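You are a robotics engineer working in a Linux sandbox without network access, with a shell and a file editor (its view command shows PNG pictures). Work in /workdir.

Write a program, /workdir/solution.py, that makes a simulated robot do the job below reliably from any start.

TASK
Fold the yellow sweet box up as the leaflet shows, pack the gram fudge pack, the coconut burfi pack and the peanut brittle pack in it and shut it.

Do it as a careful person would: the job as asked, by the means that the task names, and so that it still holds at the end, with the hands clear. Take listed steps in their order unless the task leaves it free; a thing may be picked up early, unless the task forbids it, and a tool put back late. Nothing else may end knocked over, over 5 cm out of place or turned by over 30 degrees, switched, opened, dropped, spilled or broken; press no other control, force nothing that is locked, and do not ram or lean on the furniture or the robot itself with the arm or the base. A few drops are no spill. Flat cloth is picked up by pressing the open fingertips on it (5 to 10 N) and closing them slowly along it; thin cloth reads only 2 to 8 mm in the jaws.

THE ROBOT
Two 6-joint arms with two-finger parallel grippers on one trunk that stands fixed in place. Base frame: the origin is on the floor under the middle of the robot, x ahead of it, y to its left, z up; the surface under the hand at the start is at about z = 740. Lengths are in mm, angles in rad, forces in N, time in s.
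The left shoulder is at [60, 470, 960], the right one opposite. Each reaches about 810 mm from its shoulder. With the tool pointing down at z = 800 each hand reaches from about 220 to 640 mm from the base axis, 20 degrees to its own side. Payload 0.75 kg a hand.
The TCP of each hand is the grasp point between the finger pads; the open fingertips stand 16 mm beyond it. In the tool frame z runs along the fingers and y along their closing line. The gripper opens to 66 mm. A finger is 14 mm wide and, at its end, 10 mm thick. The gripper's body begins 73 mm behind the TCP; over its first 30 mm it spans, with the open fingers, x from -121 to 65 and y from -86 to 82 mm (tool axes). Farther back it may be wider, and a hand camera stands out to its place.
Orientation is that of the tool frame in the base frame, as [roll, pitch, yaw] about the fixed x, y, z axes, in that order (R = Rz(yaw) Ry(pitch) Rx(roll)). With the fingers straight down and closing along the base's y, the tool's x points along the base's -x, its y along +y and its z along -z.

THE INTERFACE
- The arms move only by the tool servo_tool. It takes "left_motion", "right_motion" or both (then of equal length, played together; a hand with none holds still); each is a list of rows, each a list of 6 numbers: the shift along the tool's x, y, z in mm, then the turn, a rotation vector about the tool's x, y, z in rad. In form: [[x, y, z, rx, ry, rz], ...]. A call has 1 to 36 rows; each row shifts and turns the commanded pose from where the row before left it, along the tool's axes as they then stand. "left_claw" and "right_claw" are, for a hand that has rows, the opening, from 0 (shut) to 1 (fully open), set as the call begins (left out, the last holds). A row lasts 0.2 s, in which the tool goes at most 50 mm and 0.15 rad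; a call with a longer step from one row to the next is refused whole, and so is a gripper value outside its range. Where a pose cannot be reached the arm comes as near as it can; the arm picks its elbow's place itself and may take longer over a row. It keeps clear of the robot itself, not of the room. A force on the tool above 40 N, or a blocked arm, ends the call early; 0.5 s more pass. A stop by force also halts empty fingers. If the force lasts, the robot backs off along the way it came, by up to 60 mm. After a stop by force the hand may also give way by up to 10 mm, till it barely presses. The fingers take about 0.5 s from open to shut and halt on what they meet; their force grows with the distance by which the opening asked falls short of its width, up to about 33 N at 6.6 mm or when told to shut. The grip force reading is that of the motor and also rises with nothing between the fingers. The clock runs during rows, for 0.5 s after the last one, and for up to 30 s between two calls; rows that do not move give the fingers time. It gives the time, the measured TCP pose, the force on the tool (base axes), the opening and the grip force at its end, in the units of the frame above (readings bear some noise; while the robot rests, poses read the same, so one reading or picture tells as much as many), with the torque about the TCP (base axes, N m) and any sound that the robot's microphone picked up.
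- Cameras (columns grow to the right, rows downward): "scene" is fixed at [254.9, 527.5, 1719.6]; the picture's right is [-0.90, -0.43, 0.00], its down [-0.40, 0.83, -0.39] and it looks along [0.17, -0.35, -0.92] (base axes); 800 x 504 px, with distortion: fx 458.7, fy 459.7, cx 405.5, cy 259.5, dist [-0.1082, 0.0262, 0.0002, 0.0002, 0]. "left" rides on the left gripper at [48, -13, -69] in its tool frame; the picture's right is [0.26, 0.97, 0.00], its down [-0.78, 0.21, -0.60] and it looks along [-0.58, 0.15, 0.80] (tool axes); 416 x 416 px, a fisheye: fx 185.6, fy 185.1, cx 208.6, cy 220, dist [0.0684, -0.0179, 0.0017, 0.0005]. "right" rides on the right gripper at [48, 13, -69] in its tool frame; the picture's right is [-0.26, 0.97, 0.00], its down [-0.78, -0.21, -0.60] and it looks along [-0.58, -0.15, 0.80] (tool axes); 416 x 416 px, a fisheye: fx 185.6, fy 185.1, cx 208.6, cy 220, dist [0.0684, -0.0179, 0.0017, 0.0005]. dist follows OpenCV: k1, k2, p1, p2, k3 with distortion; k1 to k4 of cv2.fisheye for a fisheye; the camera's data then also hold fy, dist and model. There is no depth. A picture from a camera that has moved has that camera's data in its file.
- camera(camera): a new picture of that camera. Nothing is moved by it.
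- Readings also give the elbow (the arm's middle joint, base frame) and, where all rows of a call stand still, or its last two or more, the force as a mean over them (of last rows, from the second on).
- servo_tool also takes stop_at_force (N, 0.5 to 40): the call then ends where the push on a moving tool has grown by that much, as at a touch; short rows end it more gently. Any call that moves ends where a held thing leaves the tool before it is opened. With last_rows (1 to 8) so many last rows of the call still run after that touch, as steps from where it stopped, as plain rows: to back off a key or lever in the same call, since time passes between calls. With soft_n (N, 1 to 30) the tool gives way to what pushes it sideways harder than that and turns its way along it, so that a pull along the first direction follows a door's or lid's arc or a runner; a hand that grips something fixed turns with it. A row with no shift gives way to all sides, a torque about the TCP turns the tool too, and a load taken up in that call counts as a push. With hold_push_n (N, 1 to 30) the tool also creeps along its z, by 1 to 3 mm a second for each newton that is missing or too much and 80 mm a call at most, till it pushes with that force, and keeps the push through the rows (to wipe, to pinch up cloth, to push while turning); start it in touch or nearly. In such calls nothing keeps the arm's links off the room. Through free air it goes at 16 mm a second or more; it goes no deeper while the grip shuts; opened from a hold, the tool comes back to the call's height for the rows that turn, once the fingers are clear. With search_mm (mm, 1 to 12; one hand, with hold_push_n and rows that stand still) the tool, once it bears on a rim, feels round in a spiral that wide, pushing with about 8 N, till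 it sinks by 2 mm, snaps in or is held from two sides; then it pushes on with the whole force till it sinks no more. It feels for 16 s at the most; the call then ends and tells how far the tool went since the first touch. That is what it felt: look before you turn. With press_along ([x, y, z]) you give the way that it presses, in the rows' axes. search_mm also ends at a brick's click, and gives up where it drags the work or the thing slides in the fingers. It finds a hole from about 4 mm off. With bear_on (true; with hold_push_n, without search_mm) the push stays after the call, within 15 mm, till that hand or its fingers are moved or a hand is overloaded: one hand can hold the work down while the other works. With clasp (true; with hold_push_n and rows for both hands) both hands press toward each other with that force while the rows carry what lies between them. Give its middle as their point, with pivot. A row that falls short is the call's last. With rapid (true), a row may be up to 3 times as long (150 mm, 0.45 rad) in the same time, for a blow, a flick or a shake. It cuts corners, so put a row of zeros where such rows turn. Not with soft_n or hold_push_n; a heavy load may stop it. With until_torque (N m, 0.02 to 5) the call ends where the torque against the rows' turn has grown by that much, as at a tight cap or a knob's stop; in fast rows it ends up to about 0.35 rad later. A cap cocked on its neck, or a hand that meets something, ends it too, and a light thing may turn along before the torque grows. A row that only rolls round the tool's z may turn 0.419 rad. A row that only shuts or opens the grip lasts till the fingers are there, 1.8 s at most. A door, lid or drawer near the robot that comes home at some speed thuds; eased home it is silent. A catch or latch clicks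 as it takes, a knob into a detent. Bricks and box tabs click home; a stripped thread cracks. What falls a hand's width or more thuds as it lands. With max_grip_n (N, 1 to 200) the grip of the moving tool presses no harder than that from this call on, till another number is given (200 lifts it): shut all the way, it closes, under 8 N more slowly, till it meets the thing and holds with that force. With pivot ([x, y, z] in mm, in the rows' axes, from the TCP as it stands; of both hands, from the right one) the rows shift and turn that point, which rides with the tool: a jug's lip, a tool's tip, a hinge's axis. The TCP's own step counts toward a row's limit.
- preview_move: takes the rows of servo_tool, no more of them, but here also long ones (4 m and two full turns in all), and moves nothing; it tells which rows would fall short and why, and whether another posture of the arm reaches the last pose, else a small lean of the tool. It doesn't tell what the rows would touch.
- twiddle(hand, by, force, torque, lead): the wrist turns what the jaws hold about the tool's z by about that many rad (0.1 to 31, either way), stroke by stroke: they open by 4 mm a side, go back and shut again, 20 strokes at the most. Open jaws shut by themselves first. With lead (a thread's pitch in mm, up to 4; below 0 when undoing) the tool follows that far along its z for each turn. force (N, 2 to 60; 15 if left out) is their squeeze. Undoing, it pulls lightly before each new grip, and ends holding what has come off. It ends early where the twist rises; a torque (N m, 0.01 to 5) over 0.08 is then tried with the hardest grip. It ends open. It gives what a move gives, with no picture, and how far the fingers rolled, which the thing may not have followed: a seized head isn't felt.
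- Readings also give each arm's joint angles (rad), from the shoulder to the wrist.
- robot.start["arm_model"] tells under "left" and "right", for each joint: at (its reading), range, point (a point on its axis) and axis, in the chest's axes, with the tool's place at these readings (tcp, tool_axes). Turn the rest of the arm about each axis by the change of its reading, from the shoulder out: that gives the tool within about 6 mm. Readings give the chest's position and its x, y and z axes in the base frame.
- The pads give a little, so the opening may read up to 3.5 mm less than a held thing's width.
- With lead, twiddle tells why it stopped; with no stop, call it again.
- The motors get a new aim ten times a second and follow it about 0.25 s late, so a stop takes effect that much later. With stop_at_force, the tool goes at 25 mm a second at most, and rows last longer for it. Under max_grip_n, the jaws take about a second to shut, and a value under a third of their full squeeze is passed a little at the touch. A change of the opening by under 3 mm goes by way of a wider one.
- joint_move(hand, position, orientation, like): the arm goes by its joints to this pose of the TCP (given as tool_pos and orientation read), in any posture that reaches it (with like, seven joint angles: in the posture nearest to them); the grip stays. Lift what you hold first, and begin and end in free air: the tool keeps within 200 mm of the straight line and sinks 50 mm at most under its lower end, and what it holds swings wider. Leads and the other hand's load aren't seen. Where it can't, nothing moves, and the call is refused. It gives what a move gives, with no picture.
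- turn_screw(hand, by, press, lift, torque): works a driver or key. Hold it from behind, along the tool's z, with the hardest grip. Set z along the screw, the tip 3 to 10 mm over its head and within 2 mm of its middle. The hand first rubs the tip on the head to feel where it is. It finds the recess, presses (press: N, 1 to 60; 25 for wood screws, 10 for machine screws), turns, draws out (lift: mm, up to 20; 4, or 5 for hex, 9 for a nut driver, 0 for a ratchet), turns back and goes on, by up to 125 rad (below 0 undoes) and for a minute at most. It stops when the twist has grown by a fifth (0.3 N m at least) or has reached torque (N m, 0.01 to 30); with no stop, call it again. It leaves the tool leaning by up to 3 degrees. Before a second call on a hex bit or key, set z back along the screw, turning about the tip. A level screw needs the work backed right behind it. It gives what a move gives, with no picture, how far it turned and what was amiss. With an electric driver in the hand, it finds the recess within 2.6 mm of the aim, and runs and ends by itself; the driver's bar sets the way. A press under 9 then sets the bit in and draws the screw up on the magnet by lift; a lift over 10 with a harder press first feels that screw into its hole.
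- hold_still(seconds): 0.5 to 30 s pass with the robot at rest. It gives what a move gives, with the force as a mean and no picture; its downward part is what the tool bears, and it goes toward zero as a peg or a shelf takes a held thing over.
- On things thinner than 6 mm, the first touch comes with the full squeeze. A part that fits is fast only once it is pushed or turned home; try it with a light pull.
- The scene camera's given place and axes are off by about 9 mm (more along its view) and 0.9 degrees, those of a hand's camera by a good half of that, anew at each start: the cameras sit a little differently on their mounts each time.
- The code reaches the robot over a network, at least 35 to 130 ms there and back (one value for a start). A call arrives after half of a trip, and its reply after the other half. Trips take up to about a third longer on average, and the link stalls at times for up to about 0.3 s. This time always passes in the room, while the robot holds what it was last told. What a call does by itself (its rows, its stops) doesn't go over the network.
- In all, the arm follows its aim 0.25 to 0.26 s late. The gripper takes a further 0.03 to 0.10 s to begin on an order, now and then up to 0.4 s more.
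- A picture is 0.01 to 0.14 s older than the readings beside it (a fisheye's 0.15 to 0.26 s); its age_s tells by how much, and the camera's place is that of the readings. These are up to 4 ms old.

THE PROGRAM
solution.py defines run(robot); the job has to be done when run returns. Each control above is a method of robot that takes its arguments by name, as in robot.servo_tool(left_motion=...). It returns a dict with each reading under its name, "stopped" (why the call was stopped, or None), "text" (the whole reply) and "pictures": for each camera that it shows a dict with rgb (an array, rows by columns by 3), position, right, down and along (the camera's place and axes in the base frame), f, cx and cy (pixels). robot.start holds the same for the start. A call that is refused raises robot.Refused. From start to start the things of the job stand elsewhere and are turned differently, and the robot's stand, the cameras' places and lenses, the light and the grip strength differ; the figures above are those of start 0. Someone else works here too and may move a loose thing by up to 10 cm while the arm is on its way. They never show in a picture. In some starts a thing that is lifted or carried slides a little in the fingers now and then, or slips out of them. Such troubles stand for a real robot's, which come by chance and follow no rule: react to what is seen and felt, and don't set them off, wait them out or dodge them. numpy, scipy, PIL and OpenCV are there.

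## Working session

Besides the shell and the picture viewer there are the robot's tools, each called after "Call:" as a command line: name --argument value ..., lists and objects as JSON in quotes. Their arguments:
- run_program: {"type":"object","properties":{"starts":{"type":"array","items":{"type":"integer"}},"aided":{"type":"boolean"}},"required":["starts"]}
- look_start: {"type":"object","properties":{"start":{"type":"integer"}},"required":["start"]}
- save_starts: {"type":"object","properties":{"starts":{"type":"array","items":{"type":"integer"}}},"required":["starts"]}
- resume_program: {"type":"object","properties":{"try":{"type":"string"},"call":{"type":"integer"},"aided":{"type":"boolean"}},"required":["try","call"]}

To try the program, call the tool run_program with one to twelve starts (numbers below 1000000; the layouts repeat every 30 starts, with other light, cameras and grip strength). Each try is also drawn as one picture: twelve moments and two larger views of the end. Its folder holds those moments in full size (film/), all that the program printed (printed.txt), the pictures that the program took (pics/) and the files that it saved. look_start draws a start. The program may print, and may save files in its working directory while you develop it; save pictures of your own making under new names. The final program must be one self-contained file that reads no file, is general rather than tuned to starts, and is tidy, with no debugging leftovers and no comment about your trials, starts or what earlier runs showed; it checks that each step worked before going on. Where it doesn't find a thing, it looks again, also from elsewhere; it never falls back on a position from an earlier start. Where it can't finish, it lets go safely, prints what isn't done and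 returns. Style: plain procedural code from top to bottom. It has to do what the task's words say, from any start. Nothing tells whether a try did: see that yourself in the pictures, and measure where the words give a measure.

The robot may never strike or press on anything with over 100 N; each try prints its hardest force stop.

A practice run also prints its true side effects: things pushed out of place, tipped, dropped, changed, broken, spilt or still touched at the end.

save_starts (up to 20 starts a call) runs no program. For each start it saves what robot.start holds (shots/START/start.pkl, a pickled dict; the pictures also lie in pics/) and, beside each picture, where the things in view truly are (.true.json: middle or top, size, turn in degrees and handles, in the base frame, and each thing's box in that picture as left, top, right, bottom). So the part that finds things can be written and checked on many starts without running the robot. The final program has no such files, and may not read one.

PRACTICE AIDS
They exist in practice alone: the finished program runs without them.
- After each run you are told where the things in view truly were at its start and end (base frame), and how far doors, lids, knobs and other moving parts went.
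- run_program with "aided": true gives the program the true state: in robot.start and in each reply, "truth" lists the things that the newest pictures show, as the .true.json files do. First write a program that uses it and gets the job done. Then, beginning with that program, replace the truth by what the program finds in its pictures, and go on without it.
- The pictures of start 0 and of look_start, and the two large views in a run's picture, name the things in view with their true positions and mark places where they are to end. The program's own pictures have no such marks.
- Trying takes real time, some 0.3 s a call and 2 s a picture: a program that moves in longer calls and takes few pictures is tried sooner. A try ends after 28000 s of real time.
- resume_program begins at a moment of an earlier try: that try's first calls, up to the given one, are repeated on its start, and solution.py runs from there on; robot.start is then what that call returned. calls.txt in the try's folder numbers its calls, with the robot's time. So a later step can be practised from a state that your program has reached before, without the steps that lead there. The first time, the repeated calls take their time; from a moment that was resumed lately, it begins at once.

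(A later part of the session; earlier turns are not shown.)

```bash
cd /workdir; for s in 12 20 22 15 23 11 24 27 2 7 5 9; do echo "== $s"; ./sl 069_start$s 900; echo; done
```

```text
== 12
(329 sl sl h lift_wing of_back [STOP207] sl sl sl h lift_front of_front sl h of_front fi fi LF RF n_front CT [STOP517] [STOP519] [STOP521] [STOP523] [STOP525] [STOP540] ROLL seat fi carry h fi fi LF RF CT ROLL seat fi carry pack_box [STOP884] pack_box pack_box pack_box bend_tuck shut_lid shut_lid END c1042 t1928 f=85 b=88 lid=94 t=85 lo=90 lt=95 li=84 lfe=90 lbe=90 lw=93 ro=90 rt=93 ri=87 rfe=90 rbe=90 rw=91 | box [420, 352, 741] yaw -68 tilt 0

== 20
(359 sl sl sl sl sl sl sl h lift_wing of_back sl sl h lift_front of_front sl h fi fi LF RF n_front CT [STOP614] ROLL seat fi carry h fi fi LF RF CT ROLL seat fi carry pack_box pack_box pack_box bend_tuck shut_lid END c1087 t2018 f=85 b=91 lid=91 t=88 lo=90 lt=95 li=84 lfe=90 lbe=90 lw=92 ro=90 rt=94 ri=86 rfe=90 rbe=90 rw=89 | box [431, 356, 741] yaw -67 tilt 0

== 22
(370 sl h lift_wing of_back sl sl h lift_front of_front fi fi LF RF n_front CT [STOP394] [STOP397] ROLL seat fi carry h fi fi LF RF CT [STOP584] [STOP587] ROLL h seat fi carry pack_box pack_box pack_box pack_box bend_tuck shut_lid END c921 t1756 f=85 b=91 lid=91 t=88 lo=90 lt=95 li=84 lfe=90 lbe=90 lw=92 ro=90 rt=93 ri=86 rfe=90 rbe=90 rw=90 | box [406, 341, 741] yaw -65 tilt 0

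== 15
(306 sl h lift_wing of_back [STOP180] sl sl h lift_front of_front of_front fi fi LF LF RF n_front CT [STOP430] [STOP434] [STOP435] [STOP436] [STOP438] [STOP440] [STOP441] [STOP442] [STOP443] ROLL n_front CT [STOP540] ROLL n_front CT [STOP610] [STOP621] ROLL n_front CT ROLL END c724 t1323 f=84 b=83 lid=-3 lo=54 lt=39 li=72 lfe=89 lbe=84 lw=-3 ro=-4 ri=4 rbe=-32 | box [441, 311, 743] yaw -88 tilt 1

== 23
(380 sl h lift_wing of_back sl sl h lift_front of_front fi fi LF LF RF n_front CT ROLL CT [STOP487] [STOP490] [STOP491] ROLL n_front CT [STOP579] ROLL CT [STOP650] ROLL END c685 t1213 f=86 b=85 lid=-4 lo=53 lt=40 li=72 lfe=89 lbe=87 lw=-3 rfe=-5 rbe=-27 | box [459, 253, 741] yaw -91 tilt 0

== 11
(309 sl h lift_wing of_back [STOP179] sl sl h lift_front of_front sl sl h of_front of_front of_front sl h of_front END c465 t804 f=51 b=88 lbe=-40 lw=-3 rbe=-40 | box [496, 304, 741] yaw -96 tilt 0

== 24
(342 sl sl h lift_wing lift_wing lift_wing lift_wing of_back sl sl h lift_front of_front fi fi LF RF n_front CT [STOP476] ROLL n_front CT [STOP559] [STOP563] [STOP576] ROLL seat fi carry h fi fi LF RF CT [STOP758] ROLL seat fi carry pack_box pack_box pack_box pack_box pack_box pack_box pack_box END c994 t1941 f=87 b=91 lid=-3 lo=90 lt=96 li=84 lfe=90 lbe=90 lw=92 ro=90 rt=94 ri=86 rfe=90 rbe=90 rw=92 | box [401, 337, 741] yaw -65 tilt 0

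== 27
(431 sl sl h lift_wing of_back [STOP199] sl sl sl h lift_front of_front fi fi LF RF n_front CT [STOP444] [STOP446] [STOP448] [STOP450] ROLL seat fi carry h fi fi LF RF CT ROLL seat fi carry pack_box [STOP780] pack_box pack_box pack_box bend_tuck END c912 t1791 f=86 b=88 t=48 lo=90 lt=96 li=84 lfe=90 lbe=90 lw=88 ro=90 rt=94 ri=86 rfe=90 rbe=90 rw=87 | box [415, 352, 741] yaw -65 tilt 0

== 2
(382 sl sl sl h lift_wing of_back sl sl h lift_front of_front fi fi LF RF n_front [STOP420] [STOP424] [STOP426] [STOP439] ROLL CT [STOP494] [STOP497] [STOP499] [STOP501] [STOP514] ROLL CT ROLL CT [STOP655] ROLL END c675 t1163 f=85 b=86 lid=-3 lo=51 lt=31 li=81 lfe=88 lbe=89 rfe=-5 rbe=-40 | box [461, 296, 741] yaw -92 tilt 0

== 7
(418 sl h lift_wing of_back sl sl h lift_front of_front fi fi LF RF n_front [STOP373] [STOP388] [STOP391] ROLL CT ROLL n_front CT ROLL n_front CT [STOP602] [STOP620] ROLL END c638 t1124 f=87 b=87 lid=-3 lo=51 lt=32 li=78 lfe=89 lbe=89 lw=-3 ro=-4 rfe=-11 rbe=-32 | box [417, 328, 743] yaw -85 tilt 1

== 5
(296 sl h lift_wing lift_wing lift_wing lift_wing of_back sl [STOP265] sl sl h lift_front of_front fi fi LF RF n_front CT ROLL seat fi carry h fi fi LF LF h RF [STOP689] [STOP702] ROLL CT ROLL CT ROLL CT [STOP913] ROLL END c933 t1734 f=85 b=88 lid=-4 lo=90 lt=95 li=84 lfe=90 lbe=90 lw=87 ro=90 rt=32 ri=79 rfe=88 rbe=90 | box [363, 188, 741] yaw 62 tilt 0

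== 9
(347 sl h lift_wing of_back sl sl h lift_front of_front fi fi LF RF n_front CT [STOP387] ROLL seat fi carry h fi fi LF RF [STOP560] [STOP562] [STOP564] [STOP568] ROLL RF RF RF END c638 t1303 f=85 b=88 lid=-4 lo=90 lt=96 li=84 lfe=90 lbe=90 lw=88 ro=90 ri=4 rfe=90 rbe=89 | box [367, 194, 741] yaw 63 tilt 0
```

```bash
cd /workdir; cat dev/rolls.py; cat dev/h.py; grep -E "^[0-9]|STOP" runs/069_start23/log.txt | sed -n 12,40p | cut -c1-260
```

```text
import re,sys
for run in sys.argv[1:]:
    lines=open(f'/workdir/runs/{run}/trace.txt').read().split('\n')
    log=open(f'/workdir/runs/{run}/log.txt').read()
    clicks=set(int(m) for m in re.findall(r"KEY (\d+) \[\('heard', 'click",log))
    cur=None; last=-9
    out=[]
    for l in lines:
        p=l.split()
        if len(p)<4 or p[1]!='l' or 'roll_side' not in p[2] or 'observe' in p[2]: continue
        n=int(p[0])
        if n>last+3: out.append([])
        last=n
        tip=[float(x) for x in re.search(r'tip \[(.*?)\]',l).group(1).split()]
        g=float(re.search(r' g ([\d.-]+)',l).group(1))
        s='l' if tip[0]<0 else 'r'
        def a(k):
            m=re.search(r' %s=(-?\d+)'%k,l); return int(m.group(1)) if m else 0
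        z=re.search(r'box \[\d+, \d+, (\d+)\]',l); z=int(z.group(1))-741 if z else -1
        out[-1].append((n,g,a(s+'o'),a(s+'t'),a(s+'i'),z,abs(tip[0]),tip[2],n in clicks,a('f'),a('b'),a(s+'fe'),a(s+'be')))
    for r in out:
        first=r[0]
        seq=[x for x in r if x[1]<38]
        print(run[-7:],first[0],'t/i %d/%d'%first[3:5],'f%d'%max(x[9] for x in r[:6]),' '.join('%.0f:%d/%d%s%s'%(x[1],x[3],x[4],'^%d'%x[5] if x[5]>0 else '','*' if x[8] else '') for x in seq[1:-2]),'=> %d'%r[-1][2])


# ---------------------------------------------------------------- practice harness
import pickle, time, os, re, traceback
np.set_printoptions(precision=1, suppress=True, linewidth=220)
TR = {}; DEV = {'obs': 0}
def log(*a, **k):
    with open('log.txt', 'a') as f: print(*a, file=f, **k)
def short(n): return n.replace('yellow sweet box', 'box').replace('box ', '')
SKIP = ('f', 'where', 'trace', 'play', 'run', '<module>', '<lambda>', 'repeat', 'move', 'fold_box', 'job', 'dev_observe', 'dev_find', 'dev_survey', 'dev_wrap', '<dictcomp>', '<listcomp>')
def where():
    return '>'.join(f.name for f in traceback.extract_stack() if f.filename.endswith('solution.py') and f.name not in SKIP)
def force(h): return np.array(world['reply'][h + '_ft_force'])
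def trace(n, k, rep):
    world['reply'] = rep
    with open('trace.txt', 'a') as f:
        for h in HANDS:
            if h + '_motion' not in k: continue
            B = world['box']
            print(n, h[0], where(), len(k[h + '_motion']), 'tip', apply(inverse(B) @ true_pose(h), (0, 0, 16)), 'miss', (true_pose(h) - aimed_pose(h))[:3, 3] @ B[:3, :3], 'F', force(h) @ B[:3, :3], 'g', gap(h), angles(n - 1, True) if 'box' in TR else '', file=f)
class Counting:
    def __init__(s, r): s.r = r; s.n = 0; s.start = r.start; s.Refused = r.Refused; s.note(r.start)
    def note(s, rep):
        for t in rep.get('truth', []) or []: TR[short(t['name'])] = dict(t, n=s.n)
    def __getattr__(s, name):
        def f(**k):
            rep = getattr(s.r, name)(**k); s.n += 1; s.note(rep)
            if name == 'servo_tool' and 'box' in world: trace(s.n, k, rep)
            if rep.get('stopped'): log('  STOP', s.n, re.sub(r'stopped in |the commanded.*|\(the readings.*','',rep['stopped'])[:110], where())
            odd = [k for k in rep if not re.match(r'(time|left_|right_|chest|left joints|right joints|stopped|truth|text|pictures|taken|stops so far)', k)]
            if odd: log('  KEY', s.n, [(k, str(rep[k])[:60]) for k in odd], where())
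            return rep
        return f
def abbr(k): return ''.join(w[0] for w in k.split()) if k != 'lid' else k
def tbox():
    b = TR['box']; return flat_pose(b['centre'][0], b['centre'][1], b['yaw'])
def ebox(): return world['bias'] @ tbox()
def tname(n):
    side, _, rest = n.partition(' ')
    if n in ('front', 'back'): return n + ' wall'
    if n == 'tuck': return 'tuck flap'
    if n == 'lid': return n
    return side + ' ' + {'outer': 'outer wall', 'top': 'wall top', 'inner': 'inner wall', 'wing': 'lid wing'}.get(rest, rest)
def angles(n, fresh_only=False):
    s = ' '.join('%s=%.0f%s' % (abbr(k), TR[tname(k)]['now'], '' if TR[tname(k)]['n'] > n else '?') for k in CREASES if tname(k) in TR and abs(TR[tname(k)]['now']) > 2.5 and (TR[tname(k)]['n'] > n or not fresh_only))
    b = TR['box']; return s + (' | box %s yaw %s tilt %s' % ([int(v) for v in b['centre']], int(b['yaw']), b['tilt']) if b['n'] > n else '')
def save(name):
    w = {k: v for k, v in world.items() if k not in ('robot',)}
    w['reply'] = {k: v for k, v in w['reply'].items() if k != 'pictures'}
    pickle.dump((w, TR, world['robot'].n, DEV), open('ck_%s.pkl' % name, 'wb'))
def load(robot, run, name):
    w, tr, n, dev = pickle.load(open('/workdir/runs/%s/ck_%s.pkl' % (run, name), 'rb'))
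    world.update(w); TR.update(tr); DEV.update(dev); world['robot'] = Counting(robot); world['robot'].n = n
    if 'left_tool_pos' in robot.start:
        log('resume diff', np.array(robot.start['left_tool_pos']) - w['reply']['left_tool_pos'], np.array(robot.start['right_tool_pos']) - w['reply']['right_tool_pos'])
def bare(p): return {k: v for k, v in p.items() if k not in ('smooth', 'bright', 'yellow', 'votes', 'hidden', 'shade', 'edges', 'camera')}
def calib(): return {k: world[k] for k in ('offset', 'mount', 'shoulder')}
real_observe, real_find, real_survey, real_track, real_run, real_calibrate = observe, find_pack, survey, track, run, calibrate
def track(pictures, box, folds, worked):
    t = time.process_time(); s = real_track(pictures, box, folds, worked)
    DEV['tracks'].append('%.2f' % agreement(pictures, s)); DEV['cpu'] = time.process_time() - t
    DEV['last'] = dict(pics=[bare(p) for p in pictures], start=box, before=dict(folds), worked=dict(worked), locked=set(world['locked']), state=s, cal=calib())
    return s
def dev_observe(**expected):
    n0 = world['robot'].n; DEV['tracks'] = []; DEV['obs'] += 1; box0 = world['box']
    try:
        return real_observe(**expected)
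    finally:
        B = world['box']; F = world['fold']; txt = ''; o = dict(DEV.pop('last', {}), where=where())
        fresh = {n: TR.get(tname(n), {}).get('n', -1) > n0 for n in CREASES}; true = {n: TR.get(tname(n), {}).get('now', 0.0) for n in CREASES}
        if 'box' in TR and 'bias' in world:
            T = ebox(); o.update(box=T, fold=true, fresh=fresh, tilt=TR['box']['tilt'])
            txt = 'ERR %.0f %.0f %.0f' % (*(B - T)[:2, 3], wrap(yaw_of(B) - yaw_of(T))) + ''.join(' %s=%.0f/%.0f' % (abbr(k), F[k], true[k]) for k in CREASES if fresh[k] and abs(F[k] - true[k]) > 5.5) + (' TILT %s' % TR['box']['tilt'] if TR['box']['tilt'] > 1 else '')
        pickle.dump(o, open('obs_%02d.pkl' % DEV['obs'], 'wb'))
        log('%02d' % DEV['obs'], 'c%d' % world['robot'].n, 't%d' % world['reply']['time'], where().split('>')[-1], '(%.0f %.0f %.0f)' % (*B[:2, 3], yaw_of(B)),
            ' '.join('%s=%.0f' % (abbr(k), F[k]) for k in CREASES if k not in world['locked'] and abs(F[k]) > 3), 'A', ','.join(DEV['tracks']), txt)
        save('%02d' % DEV['obs'])
def dev_find(pictures, name, near=None):
    p = real_find(pictures, name, near); t = TR.get(name + ' pack'); txt = ''
    if t and p is not None and 'bias' in world:
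        T = world['bias'] @ flat_pose(*t['centre'][:2], t['yaw'], t['centre'][2])
        txt = 'ERR %.0f %.0f %.0f z %.0f tilt %s%s' % (*(p - T)[:2, 3], wrap(2 * (yaw_of(p) - yaw_of(T))) / 2, t['centre'][2], t['tilt'], '' if t['n'] > world['robot'].n - 6 else ' (old)')
    DEV['packs'] = DEV.get('packs', 0) + 1
    pickle.dump(dict(pics=[bare(q) for q in pictures], name=name, near=near, found=p, cal=calib(), truth=t, bias=world.get('bias'), box=world.get('box'), fold=world.get('fold')), open('pk_%02d.pkl' % DEV['packs'], 'wb'))
    log('  pack%02d' % DEV['packs'], 'c%d' % world['robot'].n, where().split('>')[-1], name.split()[0], None if p is None else '(%.0f %.0f %.0f)' % (*p[:2, 3], yaw_of(p)), txt)
    return p
real_shift = lengthwise_shift
def lengthwise_shift(pictures, colours, pack):
    s = real_shift(pictures, colours, pack)
    if pack[2, 3] > 800:
        DEV['held'] = DEV.get('held', 0) + 1
        t = [(np.linalg.norm(v['centre'] - pack[:3, 3]), k) for k, v in TR.items() if k.endswith(' pack')]
        true = apply(inverse(pack) @ world['bias'], TR[min(t)[1]]['centre']) if t and 'bias' in world else None
        log('  held c%d' % world['robot'].n, s, 'true', true)
        pickle.dump(dict(pics=[bare(q) for q in pictures], pack=pack, cal=calib(), true=true, s=s), open('held_%02d.pkl' % DEV['held'], 'wb'))
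    return s
def calibrate(pictures, fingers):
    pickle.dump(dict(pics=[bare(p) for p in pictures], fingers=[(bare(p), e) for p, e in fingers], world={k: world[k] for k in ('place', 'given', 'mount', 'offset', 'shoulder')}), open('cal.pkl', 'wb'))
    t = time.process_time(); r = real_calibrate(pictures, fingers)
    log('cal', {k: r.count(k) for k in set(r)}, 'cpu %.0f' % (time.process_time() - t), 'L', np.degrees(world['offset']['left']), 'R', np.degrees(world['offset']['right']))
    return r
def dev_survey():
    real_survey()
    if 'box' in TR:
        world['bias'] = flat_pose(*world['place']) @ inverse(tbox())
        log('place', world['place'], 'edge', world['edge'], 'leaflet', world['leaflet'], 'basket', world['basket'], 'true', TR['box']['centre'], TR['box']['yaw'])
observe, find_pack, survey = dev_observe, dev_find, dev_survey
def run(robot):
    try:
        real_run(Counting(robot))
    except Exception:
        log(traceback.format_exc()); raise
    log('END c%d t%d' % (world['robot'].n, world['reply']['time']), angles(-1) if 'box' in TR else '')
def job(*steps):
    try:
        for s in steps: s()
    except Trouble as t:
        log('TROUBLE', t); print('TROUBLE', t)
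    except Exception:
        log(traceback.format_exc()); raise
    log('END c%d t%d' % (world['robot'].n, world['reply']['time']), angles(-1) if 'box' in TR else '')
12 c309 t567 fold_in (449 248 -89) f=75 b=82 lid=-4 lfe=91 lbe=91 rfe=-6 rbe=-28 A 0.98 ERR 1 -1 -0
13 c330 t604 lift_flap (450 247 -90) f=75 b=82 lid=-4 lfe=91 lbe=92 rfe=-7 rbe=-27 A 0.98 ERR 1 -0 -0
14 c350 t641 lift_flap (451 246 -90) f=75 b=82 lid=-4 li=24 lfe=91 lbe=91 rfe=-6 rbe=-27 A 0.98 ERR 1 0 0
15 c368 t693 raise_flap (452 246 -90) f=75 b=85 lid=-4 lo=47 li=31 lfe=91 lbe=91 rfe=-6 rbe=-28 A 0.97 ERR 2 -1 0
16 c382 t716 nudge_front_wall (452 246 -90) f=88 b=85 lid=-4 lo=47 li=32 lfe=90 lbe=92 rfe=-8 rbe=-27 A 0.97 ERR 2 -1 0
17 c407 t762 crease_wall_top (450 247 -89) f=86 b=85 lid=-5 lo=52 lt=29 li=42 lfe=91 lbe=92 rfe=-7 rbe=-27 A 0.98 ERR 2 -0 -0 lt=29/41 li=42/30
18 c445 t826 roll_side (451 246 -90) f=88 b=84 lid=-5 lo=53 lt=48 li=61 lfe=91 lbe=92 rfe=-7 rbe=-27 A 0.98 ERR 1 -0 0 lt=48/40 li=61/71
19 c479 t880 crease_wall_top (451 246 -90) f=88 b=86 lid=-5 lo=53 lt=44 li=67 lfe=91 lbe=92 lw=-3 rfe=-8 rbe=-27 A 0.98 ERR 1 -0 0 li=67/73
  STOP 487 row 2 (left hand): the held thing left the tool;  fold_side>roll_side
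  STOP 490 row 2 (left hand): the held thing left the tool;  fold_side>roll_side
  STOP 491 row 1 (left hand): the held thing left the tool;  fold_side>roll_side>recover
20 c518 t942 roll_side (453 246 -90) f=85 b=84 lid=-5 lo=53 lt=30 li=83 lfe=91 lbe=92 rfe=-4 rbe=-25 A 0.98 ERR 2 -1 0 lt=30/39 li=83/72
21 c533 t966 nudge_front_wall (455 246 -90) f=88 b=84 lid=-5 lo=52 lt=29 li=85 lfe=91 lbe=91 lw=-3 rfe=-8 rbe=-26 A 0.98 ERR 1 -1 -0 lt=29/39 li=85/72
22 c567 t1018 crease_wall_top (455 246 -90) f=88 b=86 lid=-5 lo=53 lt=44 li=67 lfe=90 lbe=92 lw=-3 rfe=-6 rbe=-25 A 0.98 ERR 2 -1 -0 li=67/73
  STOP 579 row 2 (left hand): the held thing left the tool;  fold_side>roll_side
23 c605 t1080 roll_side (456 247 -91) f=87 b=86 lid=-6 lo=53 lt=34 li=80 lfe=90 lbe=91 lw=-3 rfe=-8 rbe=-25 A 0.98 ERR 2 -1 0 li=80/73
24 c639 t1134 crease_wall_top (457 247 -91) f=88 b=87 lid=-5 lo=54 lt=44 li=68 lfe=90 lbe=92 lw=-3 rfe=-7 rbe=-26 A 0.98 ERR 2 -1 0
  STOP 650 row 2 (right hand): the force on the tool passed its limit at 40 N  fold_side>roll_side
25 c677 t1194 roll_side (458 248 -91) f=87 b=86 lid=-5 lo=54 lt=32 li=79 lfe=90 lbe=92 lw=-3 rfe=-8 rbe=-25 A 0.98 ERR 2 -1 0 lt=32/40 li=79/72
```

```bash
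cd /workdir; grep -E "^[0-9]|STOP" runs/069_start15/log.txt | sed -n 12,45p | cut -c1-260
```

```text
11 c290 t511 overfold_front_wall (454 298 -91) f=88 b=87 lbe=-33 rbe=-35 A 0.97 ERR -1 1 0
12 c306 t565 fold_in (454 297 -91) f=85 b=85 lid=-4 lbe=84 rbe=-34 A 0.98 ERR -1 0 -0
13 c322 t616 fold_in (453 298 -91) f=74 b=84 lid=-3 lfe=92 lbe=83 rbe=-35 A 0.98 ERR -1 1 -1
14 c342 t653 lift_flap (453 298 -91) f=74 b=84 lfe=93 lbe=84 rbe=-35 A 0.98 ERR -1 1 -1
15 c363 t691 lift_flap (454 297 -91) f=74 b=84 lid=-3 lo=3 li=23 lfe=93 lbe=84 rbe=-36 A 0.98 ERR -1 -0 0 li=23/29
16 c381 t742 raise_flap (454 297 -91) f=74 b=85 lo=48 li=33 lfe=94 lbe=85 rbe=-35 A 0.97 ERR -1 -0 0
17 c396 t766 nudge_front_wall (454 297 -91) f=88 b=85 lo=48 li=33 lfe=94 lbe=85 rbe=-35 A 0.97 ERR -1 0 0
18 c421 t814 crease_wall_top (452 297 -91) f=84 b=84 lid=-4 lo=52 lt=32 li=43 lfe=95 lbe=85 rbe=-34 A 0.98 ERR -1 0 -0 lt=32/45 li=43/26
  STOP 430 row 2 (left hand): the held thing left the tool;  fold_side>roll_side
  STOP 434 row 2 (left hand): the held thing left the tool;  fold_side>roll_side
  STOP 435 row 3 (left hand): the held thing left the tool;  fold_side>roll_side>recover
  STOP 436 row 2 (left hand): the held thing left the tool;  fold_side>roll_side>recover>recover
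  STOP 438 row 2 (left hand): the held thing left the tool;  fold_side>roll_side
  STOP 440 row 2 (left hand): the held thing left the tool;  fold_side>roll_side
  STOP 441 row 2 (left hand): the held thing left the tool;  fold_side>roll_side>recover
  STOP 442 row 4 (left hand): the held thing left the tool;  fold_side>roll_side>recover>recover
  STOP 443 row 3 (left hand): the held thing left the tool;  fold_side>roll_side>recover>recover>recover
19 c467 t887 roll_side (455 300 -91) f=84 b=83 lid=-3 lo=53 lt=30 li=82 lfe=99 lbe=85 rbe=-33 A 0.98 ERR -1 -1 0 lt=30/39 li=82/71 lfe=99/87
20 c481 t910 nudge_front_wall (455 300 -91) f=88 b=84 lid=-4 lo=53 lt=30 li=83 lfe=102 lbe=85 rbe=-33 A 0.98 ERR -1 -0 0 lt=30/39 li=83/71 lfe=102/89
21 c515 t964 crease_wall_top (455 301 -91) f=88 b=86 lid=-3 lo=53 lt=43 li=68 lfe=102 lbe=85 rbe=-33 A 0.98 ERR -1 0 0 lfe=102/88
  STOP 540 row 1 (left hand): the force on the tool passed its limit at 40 N  fold_side>roll_side>set_grip
22 c550 t1026 roll_side (430 319 -86) f=84 b=85 lid=-4 lo=55 lt=36 li=74 lfe=98 lbe=87 rbe=-31 A 0.99 ERR -0 3 0 lfe=98/87
23 c565 t1050 nudge_front_wall (429 318 -86) f=88 b=86 lid=-5 lo=54 lt=36 li=75 lfe=100 lbe=87 lw=-4 rbe=-30 A 0.98 ERR -0 2 0 lfe=100/88
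24 c597 t1102 crease_wall_top (431 316 -87) f=88 b=87 lid=-5 lo=54 lt=36 li=77 lfe=101 lbe=87 lw=-3 rbe=-32 A 0.98 ERR -0 1 -0 lfe=101/88
  STOP 610 row 2 (left hand): the held thing left the tool;  fold_side>roll_side
  STOP 621 row 2 (left hand): the force on the tool passed its limit at 40 N  fold_side>roll_side
25 c633 t1164 roll_side (434 315 -87) f=86 b=86 lid=-5 lo=54 lt=42 li=71 lfe=101 lbe=88 lw=-4 rbe=-31 A 0.98 ERR -0 2 -0 lfe=101/87
26 c645 t1185 nudge_front_wall (433 314 -87) f=88 b=86 lid=-5 lo=53 lt=42 li=72 lfe=104 lbe=88 lw=-3 rbe=-31 A 0.98 ERR -0 1 -0 lfe=104/89
27 c679 t1240 crease_wall_top (435 313 -88) f=88 b=87 lid=-5 lo=54 lt=36 li=77 lfe=102 lbe=88 lw=-4 rbe=-32 A 0.98 ERR -0 2 0 lfe=102/87
28 c716 t1303 roll_side (439 314 -88) f=85 b=86 lid=-6 lo=54 lt=60 li=49 lfe=103 lbe=89 lw=-4 rbe=-30 A 0.98 ERR -1 3 -0 lt=60/39 li=49/72 lfe=103/89
```

```bash
cd /workdir; ./tr 069_start23 385 445 210; python3 dev/rolls.py 069_start{15,23,24,12,20,22,27,5,9} | cut -c1-260
```

```text
385 l settle 1 tip [-171.3 -26.3 62.8] miss [0.7 -0.9 -0.8] F [-1.2 -0.5 -6.8] g 0.0 lo=48 li=30 lfe=91 lbe=91 lw=-3 rfe=-6 rbe=-28 | box [452, 249, 741] yaw -90 tilt 0
386 l settle 1 tip [-172.3 -24.2 64.] miss [-0.1 1.2 0.4] F [0.3 -0.2 -6.] g 0.0 lo=48 li=30 lfe=91 lbe=91 lw=-3 rfe=-6 rbe=-28 | box [452, 249, 741] yaw -90 tilt 0
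387 l settle 1 tip [-172.4 -23.4 64.9] miss [-0.4 1.9 1.2] F [-0.8 7.3 -6.5] g 0.0 lo=48 li=30 lfe=91 lbe=91 lw=-3 rfe=-6 rbe=-28 | box [452, 249, 741] yaw -90 tilt 0
388 l crease_wall_top 24 tip [-98.9 -22.2 88.1] miss [-1.7 3. 2.5] F [-5.6 -8.6 1.8] g 0.0 f=87 lo=90 lt=6 li=38 lfe=91 lbe=91 lw=-3 rfe=-6 | box [452, 249, 741] yaw -90 tilt 0
389 l press 3 tip [-96.6 -24.4 86.5] miss [0.7 0.9 0.9] F [-3. -1. 4.2] g 0.0 f=87 lo=90 lt=8 li=47 lfe=91 lbe=91 lw=-3 rfe=-6 | box [451, 249, 741] yaw -90 tilt 0
390 l crease_wall_top 3 tip [-93.5 -24.5 83.9] miss [-0.1 0.8 1.5] F [-7.3 -7.6 5.5] g 0.0 f=87 lo=91 lt=15 li=58 lfe=102 lbe=95 lw=-3 rfe=-6 | box [451, 249, 741] yaw -89 tilt 0
391 l press 3 tip [-93. -25.2 83.5] miss [0.5 0.2 1.2] F [-3.2 5.4 10.8] g 0.0 f=87 lo=91 lt=16 li=59 lfe=104 lbe=96 lw=-3 rfe=-6 | box [451, 249, 741] yaw -89 tilt 0
392 l crease_wall_top 3 tip [-90. -25.2 81.8] miss [1.3 0.1 1.4] F [-8.1 -4.5 8.5] g 0.0 f=86 lo=91 lt=35 li=52 lfe=114 lbe=101 lw=-3 rfe=-6 | box [451, 249, 741] yaw -89 tilt 0
393 l press 2 tip [-88.3 -27. 81.3] miss [2.9 -1.6 0.9] F [-5.3 0.8 8.9] g 0.0 f=86 lo=92 lt=42 li=48 lfe=114 lbe=102 lw=-3 rfe=-6 | box [450, 249, 741] yaw -89 tilt 0
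394 l crease_wall_top 1 tip [-87.4 -27. 79.4] miss [2.6 -1.6 1.1] F [-5.9 -2. 12.] g 0.0 f=86 lo=92 lt=57 li=42 lfe=113 lbe=102 lw=-3 rfe=-6 | box [450, 249, 741] yaw -89 tilt 0
395 l press 2 tip [-86.6 -27.1 78.4] miss [3.4 -1.7 0.1] F [1.5 6.6 12.3] g 0.0 f=86 lo=92 lt=69 li=38 lfe=112 lbe=101 lw=-3 rfe=-6 | box [450, 249, 741] yaw -89 tilt 0
396 l crease_wall_top 1 tip [-86.6 -27.2 78.3] miss [3.2 -1.8 1.] F [-3.1 2.1 12.9] g 0.0 f=86 lo=92 lt=70 li=36 lfe=112 lbe=101 lw=-3 rfe=-6 | box [450, 249, 741] yaw -89 tilt 0
398 l press 5 tip [-86.7 -22.5 82.1] miss [3.1 2.6 4.7] F [0.4 0.1 -5.] g 0.0 f=86 lo=87 lt=56 li=32 lfe=91 lbe=92 lw=-3 rfe=-6 | box [450, 249, 741] yaw -89 tilt 0
399 l crease_wall_top 3 tip [-88.7 -22.7 151.1] miss [1. 2.4 3.7] F [0.8 0.5 -6.5] g 0.0 lid=-3 lt=41 li=30 lfe=91 lbe=92 lw=-3 rfe=-6 rbe=-28 | box [450, 249, 741] yaw -89 tilt 0
408 l swing 31 tip [-186.6 -56.9 133.3] miss [2.3 -1.9 -2.9] F [-0.4 1.4 3.9] g 65.5 lo=52 lt=41 li=30 lfe=91 lbe=92 lw=-3 rfe=-6 rbe=-28 | box [450, 249, 741] yaw -89 tilt 0
409 l roll_side 2 tip [-177.2 -54.5 91.5] miss [2.8 -2.9 -1.5] F [1. -5.9 5.1] g 65.5 lo=52 lt=41 li=30 lfe=91 lbe=92 lw=-3 rfe=-6 rbe=-28 | box [450, 249, 741] yaw -89 tilt 0
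410 l settle 1 tip [-179.6 -51.5 91.2] miss [0.5 0. -1.6] F [0.2 -1.6 -7.4] g 65.5 lo=52 lt=41 li=30 lfe=91 lbe=92 lw=-3 rfe=-6 rbe=-28 | box [450, 249, 741] yaw -89 tilt 0
411 l settle 1 tip [-180.2 -50.8 92.5] miss [-0.1 0.7 -0.3] F [-0.6 -2.1 -7.5] g 65.5 lo=52 lt=41 li=30 lfe=91 lbe=92 lw=-3 rfe=-6 rbe=-28 | box [450, 249, 741] yaw -89 tilt 0
412 l roll_side 18 tip [-76.2 -30.1 86.5] miss [-2.1 1.7 3.9] F [-2.8 5.1 -7.1] g 65.9 f=86 lo=90 lt=41 li=31 lfe=91 lbe=92 lw=-3 rfe=-6 | box [450, 249, 743] yaw -89 tilt 1
413 l press 2 tip [-75. -29.7 88.] miss [-0.9 2.1 5.4] F [-4.8 4.8 -7.] g 65.8 f=86 lo=91 lt=41 li=31 lfe=94 lbe=92 lw=-3 rfe=-6 | box [450, 249, 744] yaw -89 tilt 2
414 l roll_side 4 tip [-81.4 -30.4 66.7] miss [1.7 1.5 4.8] F [-2.9 -4.5 4.9] g 37.5 f=80 lo=95 lt=52 li=36 lfe=116 lbe=121 lw=-3 rfe=-6 | box [450, 249, 741] yaw -89 tilt 0
415 l roll_side 2 tip [-80.5 -28.9 64.6] miss [1.6 2.9 7.2] F [-3.7 -1.1 0.] g 37.0 f=80 lo=94 lt=57 li=42 lfe=112 lbe=116 lw=-3 rfe=-6 | box [450, 249, 742] yaw -89 tilt 0
416 l roll_side 2 tip [-80.1 -26. 64.4] miss [1.7 5.6 11.9] F [-5. -0.1 1.4] g 35.5 f=80 lo=94 lt=49 li=56 lfe=110 lbe=114 lw=-3 rfe=-6 | box [451, 249, 741] yaw -89 tilt 0
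417 l roll_side 2 tip [-80.2 -23.9 63.2] miss [2.3 7.4 15.8] F [-11. -11.4 17.2] g 33.5 f=80 lo=93 lt=37 li=74 lfe=107 lbe=110 lw=-3 rfe=-6 | box [451, 249, 741] yaw -90 tilt 0
418 l roll_side 2 tip [-81.1 -20.3 60.6] miss [2.5 10.9 20.3] F [-16.5 -17.4 30.2] g 31.0 f=79 lo=92 lt=21 li=101 lfe=100 lbe=101 lw=-3 rfe=-6 | box [452, 248, 741] yaw -90 tilt 0
419 l roll_side 2 tip [-83.1 -22. 40.6] miss [0.8 9.5 11.3] F [-12.1 -3.7 9.2] g 28.6 f=80 b=80 lo=91 lt=47 li=103 lfe=93 lbe=93 rfe=-6 | box [452, 248, 741] yaw -90 tilt 0
420 l roll_side 2 tip [-86.1 -22.4 39.5] miss [1.3 9.1 12.5] F [-8.8 -5.2 11.6] g 22.3 f=80 b=81 lo=91 lt=48 li=110 lfe=92 lbe=92 rfe=-6 | box [452, 248, 741] yaw -90 tilt 0
421 l roll_side 8 tip [-90.5 -22.9 39.2] miss [3.3 8.6 11.2] F [0.3 9.3 -2.9] g 14.3 f=81 b=81 lo=90 lt=52 li=116 lfe=90 lbe=90 rfe=-6 | box [452, 248, 741] yaw -90 tilt 0
422 l roll_side 4 tip [-86.5 -25.5 28.] miss [0.9 6.2 8.] F [-11.3 -5.5 7.8] g 21.7 f=81 b=81 lo=90 lt=52 li=112 lfe=92 lbe=92 rfe=-6 | box [452, 248, 741] yaw -90 tilt 0
423 l roll_side 8 tip [-94.1 -26.8 27.5] miss [-0.1 4.9 6.7] F [0. 9.6 -6.4] g 7.1 f=82 b=82 lo=90 lt=57 li=123 lfe=90 lbe=90 ro=-3 rfe=-6 | box [451, 248, 743] yaw -89 tilt 1
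424 l set_grip 6 tip [-94.1 -27. 27.7] miss [-0.2 4.7 6.8] F [-2.2 6.6 -6.9] g 7.0 f=82 b=82 lo=90 lt=57 li=122 lfe=90 lbe=90 ro=-4 rfe=-6 | box [451, 248, 743] yaw -89 tilt 1
425 l press 4 tip [-94.3 -27.6 27.3] miss [-0.3 4.1 6.5] F [-0.9 5.3 15.3] g 7.1 f=82 b=82 lo=90 lt=58 li=122 lfe=90 lbe=90 ro=-4 rfe=-6 | box [450, 248, 743] yaw -89 tilt 1
426 l roll_side 2 tip [-94. -27.8 27.1] miss [-0.1 4. 8.2] F [-9. -3.1 16.6] g 7.1 f=82 b=82 lo=90 lt=58 li=122 lfe=90 lbe=90 rfe=-6 | box [450, 248, 742] yaw -89 tilt 1
427 l press 3 tip [-93.9 -28.1 27.] miss [0.1 3.6 8.1] F [-7.1 2.6 21.2] g 7.1 f=82 b=82 lo=90 lt=58 li=121 lfe=90 lbe=90 rfe=-6 | box [450, 248, 742] yaw -89 tilt 0
428 l roll_side 1 tip [-93.9 -28.1 26.9] miss [0.1 3.6 10.] F [-7.3 -0. 24.3] g 7.1 f=82 b=82 lo=90 lt=59 li=121 lfe=90 lbe=90 rfe=-6 | box [450, 248, 742] yaw -89 tilt 0
429 l press 3 tip [-94. -28.3 26.6] miss [-0. 3.4 9.7] F [-8.5 1.2 22.4] g 7.5 f=82 b=82 lo=90 lt=59 li=121 lfe=90 lbe=90 rfe=-6 | box [450, 248, 742] yaw -89 tilt 0
430 l roll_side 1 tip [-94.1 -29.8 22.1] miss [-0.1 2.1 7.3] F [-5. 4.5 23.5] g 7.4 f=83 b=83 lo=90 lt=63 li=117 lfe=90 lbe=90 rfe=-6 | box [450, 248, 741] yaw -89 tilt 0
431 l press 2 tip [-94.1 -30.1 21.7] miss [-0.1 1.8 7.] F [-2.8 6.7 23.8] g 7.4 f=83 b=83 lo=90 lt=63 li=117 lfe=90 lbe=90 rfe=-6 | box [450, 248, 741] yaw -89 tilt 0
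432 l roll_side 2 tip [-94. -30.5 21.2] miss [0. 1.4 9.5] F [-6.2 -0.7 28.] g 7.6 f=82 b=83 lo=90 lt=63 li=117 lfe=90 lbe=90 rfe=-6 | box [450, 248, 741] yaw -89 tilt 0
433 l press 2 tip [-94. -30.6 20.9] miss [0. 1.3 9.2] F [-6.5 -1.4 28.1] g 7.6 f=82 b=83 lo=90 lt=63 li=117 lfe=90 lbe=90 rfe=-6 | box [450, 248, 741] yaw -89 tilt 0
434 l roll_side 2 tip [-93.9 -30. 19.8] miss [0.1 1.8 12.] F [-9.5 -7.8 37.] g 7.7 f=82 b=83 lo=90 lt=63 li=117 lfe=90 lbe=90 rfe=-6 | box [450, 248, 741] yaw -89 tilt 0
435 l press 7 tip [-93.6 -26.4 21.] miss [0.4 5.2 13.1] F [-9.5 -6. 4.5] g 7.6 f=83 b=83 lo=90 lt=59 li=120 lfe=90 lbe=90 rfe=-6 | box [452, 248, 741] yaw -90 tilt 0
436 l set_grip 3 tip [-85.4 -22.8 25.9] miss [8.3 8.5 17.8] F [-2.2 -4.6 2.3] g 35.9 f=87 b=83 lo=89 lt=55 li=101 lfe=90 lbe=89 rfe=-6 | box [452, 248, 741] yaw -90 tilt 0
437 l roll_side 4 tip [-88.2 -60.8 110.] miss [4. 3.4 7.6] F [3.1 8.2 -5.2] g 35.8 f=87 lo=53 lt=40 li=71 lfe=90 lbe=87 rfe=-6 rbe=-28 | box [452, 248, 741] yaw -90 tilt 0
start15 422 t/i 45/26 f83 38:45/56^1 37:49/52^1 33:33/82^1 32:22/97 29:30/110 29:34/108 28:35/108 28:38/108 29:39/110 27:42/111 24:44/114 22:47/113 22:48/113 20:50/113 20:52/114 7:56/123^1 7:57/123^1 7:57/123^1 7:58/122 8:59/121 8:60/120 8:60/120 8:60/119 8:61
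start15 516 t/i 38/73 f86 37:42/75 32:47/89 31:51/88 28:56/96 28:57/101 20:60/107 7:64/116^3 7:64/116^3 7:64/116^1 7:64/116 7:64/116 8:68/112 8:69/111 8:70/110 8:70/110 8:70/110 8:70/110 8:70/110 8:66/114^1 => 90
start15 598 t/i 39/73 f86 36:43/75^1 32:47/85^1 31:51/87 28:54/98^1 25:58/103 20:61/106^1 20:60/108^1 7:64/116^3 7:64/116^4 7:64/116^1 7:64/116 7:64/116 7:64/116 7:65/115 7:65/115 7:66/114 7:66/114 7:66/114 => 54
start15 680 t/i 39/73 f86 36:42/73^1 34:45/78 32:50/86 28:55/95 24:57/103 20:61/106^1 7:64/116^3 7:64/116^3 7:64/116^1 7:64/116 8:65/115 8:67/113 8:69/111 8:69/111 8:70/110 8:70/110 8:70/110 8:70/110 8:67/113^1 => 54
start23 408 t/i 41/30 f86 37:57/42^1 36:49/56 34:37/74 31:21/101 29:47/103 22:48/110 14:52/116 22:52/112 7:57/123^2 7:57/122^2 7:58/122^2 7:58/122^1 7:58/121^1 7:59/121^1 8:59/121^1 7:63/117 7:63/117 8:63/117 8:63/117 8:63/117 8:59/120 => 53
start23 480 t/i 39/73 f87 37:33/73 34:38/74^1 36:41/78 32:43/89 32:43/89 32:43/86 29:48/95 28:51/101 21:52/110 8:57/120 7:57/122 7:58/122^1 7:58/121 8:59/121 8:59/121 8:59/121 8:59/120 8:60/120 8:60/120 8:60/120 8:60/119 8:60/120^1 => 53
start23 568 t/i 39/73 f87 36:43/78^1 35:46/81 31:46/92 31:52/96 28:53/98 26:56/103 18:59/110 7:62/118^3 7:62/118^3 7:62/118^1 8:62/117 8:63/117 8:63/116 8:64/116 8:64/116 8:64/115 8:65/115 8:65/115 8:66/114 8:65/115^1 => 53
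start23 640 t/i 41/73 f86 37:42/78^2 35:46/82^1 32:46/91 32:46/91 27:53/98 27:56/101 20:59/107 7:62/118^2 7:62/118^2 7:62/118^1 8:62/118 8:63/117 8:63/117 8:64/116 8:64/116 8:64/116 8:65/115 8:65/115 8:65/115 8:63/117^1 => 53
start24 466 t/i 46/31 f86 37:56/45 35:49/59 32:50/73 31:54/72 28:52/99 27:52/106 20:54/112 7:58/122^3 7:58/122^3 7:58/122 7:59/121 7:59/121 7:59/121 7:60/120 8:63/117 8:63/117 9:64/116 8:64/116 8:65/115 8:64/116 => 53
start24 549 t/i 40/72 f86 35:38/82 35:46/82^1 32:54/84 28:58/94 27:61/97 23:63/102 20:63/103 7:67/113^2 7:67/113^2 7:66/114^1 7:67/113 7:67/113 7:67/113 7:67/113 7:68/112 7:68/112 7:69/111 7:70/110 8:75/105^1 8:75/106^1 => 90
start24 748 t/i 51/29 f86 35:71/43^2 33:77/48^1 31:81/49^1 31:87/51 26:93/57 26:96/62 22:96/68 7:71/110 7:71/110 7:71/109 7:74/106 7:76/105 7:76/104 7:84/96* 7:84/96 => 90
start12 508 t/i 42/36 f88 37:60/48 37:60/47 35:71/54 34:71/56^1 32:78/59 31:83/60^1 28:85/62 25:93/64 28:91/62 20:96/67 21:98/64 11:73/100 20:84/83 8:71/109^3 8:71/109^3 8:72/109 8:72/108 8:72/108 8:73/107 8:74/106 8:76/104 8:78/102 8:80/101 8:81/100 8:83/97* 
start12 714 t/i 47/34 f85 36:68/44^2 34:74/51^2 31:82/53^1 27:92/56^1 27:96/60 21:96/68 7:71/109 7:71/109 7:72/108 7:74/107 8:78/103 8:83/97* 8:83/97 => 90
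start20 602 t/i 54/30 f88 36:73/37 32:81/43^1 31:88/45 28:99/50 26:101/57 24:97/65 21:96/67 7:71/109^1 7:71/109^1 7:71/109^1 7:71/109 8:85/96* 8:85/96^1 => 90
start20 791 t/i 53/28 f85 37:70/38^2 32:79/44^2 32:84/47 28:94/50 25:97/60 21:97/68 7:70/110 7:70/110 7:70/110 7:71/109 7:74/107 7:77/103 7:79/101 7:83/97* 7:84/97 => 90
start22 384 t/i 45/31 f87 34:76/48 30:82/55 27:90/55^1 27:94/54 27:98/60 34:91/65 21:97/68 7:71/109^1 7:71/109^1 7:71/109^1 8:78/102 8:83/97* 8:83/97 => 90
start22 573 t/i 50/27 f85 36:71/42 35:77/44 30:85/53 30:88/51 27:91/54 26:96/60 34:95/60 20:96/68 7:71/110 7:71/110 7:71/110 7:71/109 7:74/106 7:75/105 8:83/97* 8:83/97 => 90
start27 435 t/i 54/30 f89 35:72/38^1 34:74/39^1 35:81/41 34:82/42^1 32:88/48^1 31:95/49^1 27:96/51 27:100/54 27:101/54 21:101/61 7:71/109^1 7:71/109^1 7:71/109^1 7:71/109 8:80/101 8:84/96* 8:84/96^1 => 90
start27 630 t/i 50/28 f85 36:72/40^1 33:79/47 31:87/48 28:94/53 27:96/61 21:96/68 7:71/110 7:70/110 7:71/109 7:71/109 7:73/108 8:86/94* 8:86/94 => 90
_start5 471 t/i 52/33 f89 36:71/42 33:79/48 30:86/52^1 26:96/57 27:101/58 22:96/67 7:71/110 7:71/110 7:71/110 8:83/97* 8:83/97^1 => 90
_start5 676 t/i 0/35 f85 35:8/117^1 29:8/130^1 28:8/138 26:18/138 20:33/132 20:32/132 7:56/124 7:56/124 7:56/123 7:57/122 7:58/122 7:58/122 7:58/122 7:58/122 7:58/121 7:59/121 7:59/121 7:59/120 7:59/121 => 0
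_start5 747 t/i 33/79 f85 34:36/88^2 37:36/89^1 30:40/101^1 26:42/109 28:44/113 20:47/123 7:56/124^1 7:56/124^1 7:56/123 7:57/122 8:58/122 8:58/121 8:59/121 8:59/121 8:59/121 8:59/121 8:59/121 8:59/121 8:59/121^1 => 0
_start5 818 t/i 32/79 f85 36:35/85^1 32:38/95^1 34:38/99 26:42/110 30:43/112 20:47/123 7:56/124 7:56/123^1 7:56/123 7:57/122 7:58/122 7:58/122 8:58/122 8:58/121 8:58/121 8:59/121 8:59/121 8:59/121 8:58/121^1 => 0
_start5 888 t/i 33/79 f85 37:33/84^1 33:36/91 29:39/100 26:41/108 27:44/114 20:46/122 7:56/124^1 7:56/124^1 7:56/123 7:57/122 7:58/122 7:58/122 7:58/122 7:58/122 7:58/121 7:58/121 7:59/121 7:59/121 7:59/121 => 0
_start9 376 t/i 44/31 f86 36:66/46^1 35:72/49 31:78/56^1 31:82/54 27:90/57 27:94/61 20:96/69 7:71/109^1 7:71/109^1 7:71/109^1 7:71/109 7:72/108 7:72/108 7:73/107 7:73/107 7:75/105 9:84/96* 8:84/96^1 => 90
_start9 549 t/i 0/32 f85 37:0/-11 33:0/-4 33:0/3 30:0/11 28:0/23 22:3/20 10:0/7 5:0/-3 5:0/0 5:3/0 5:0/0 => 0
```

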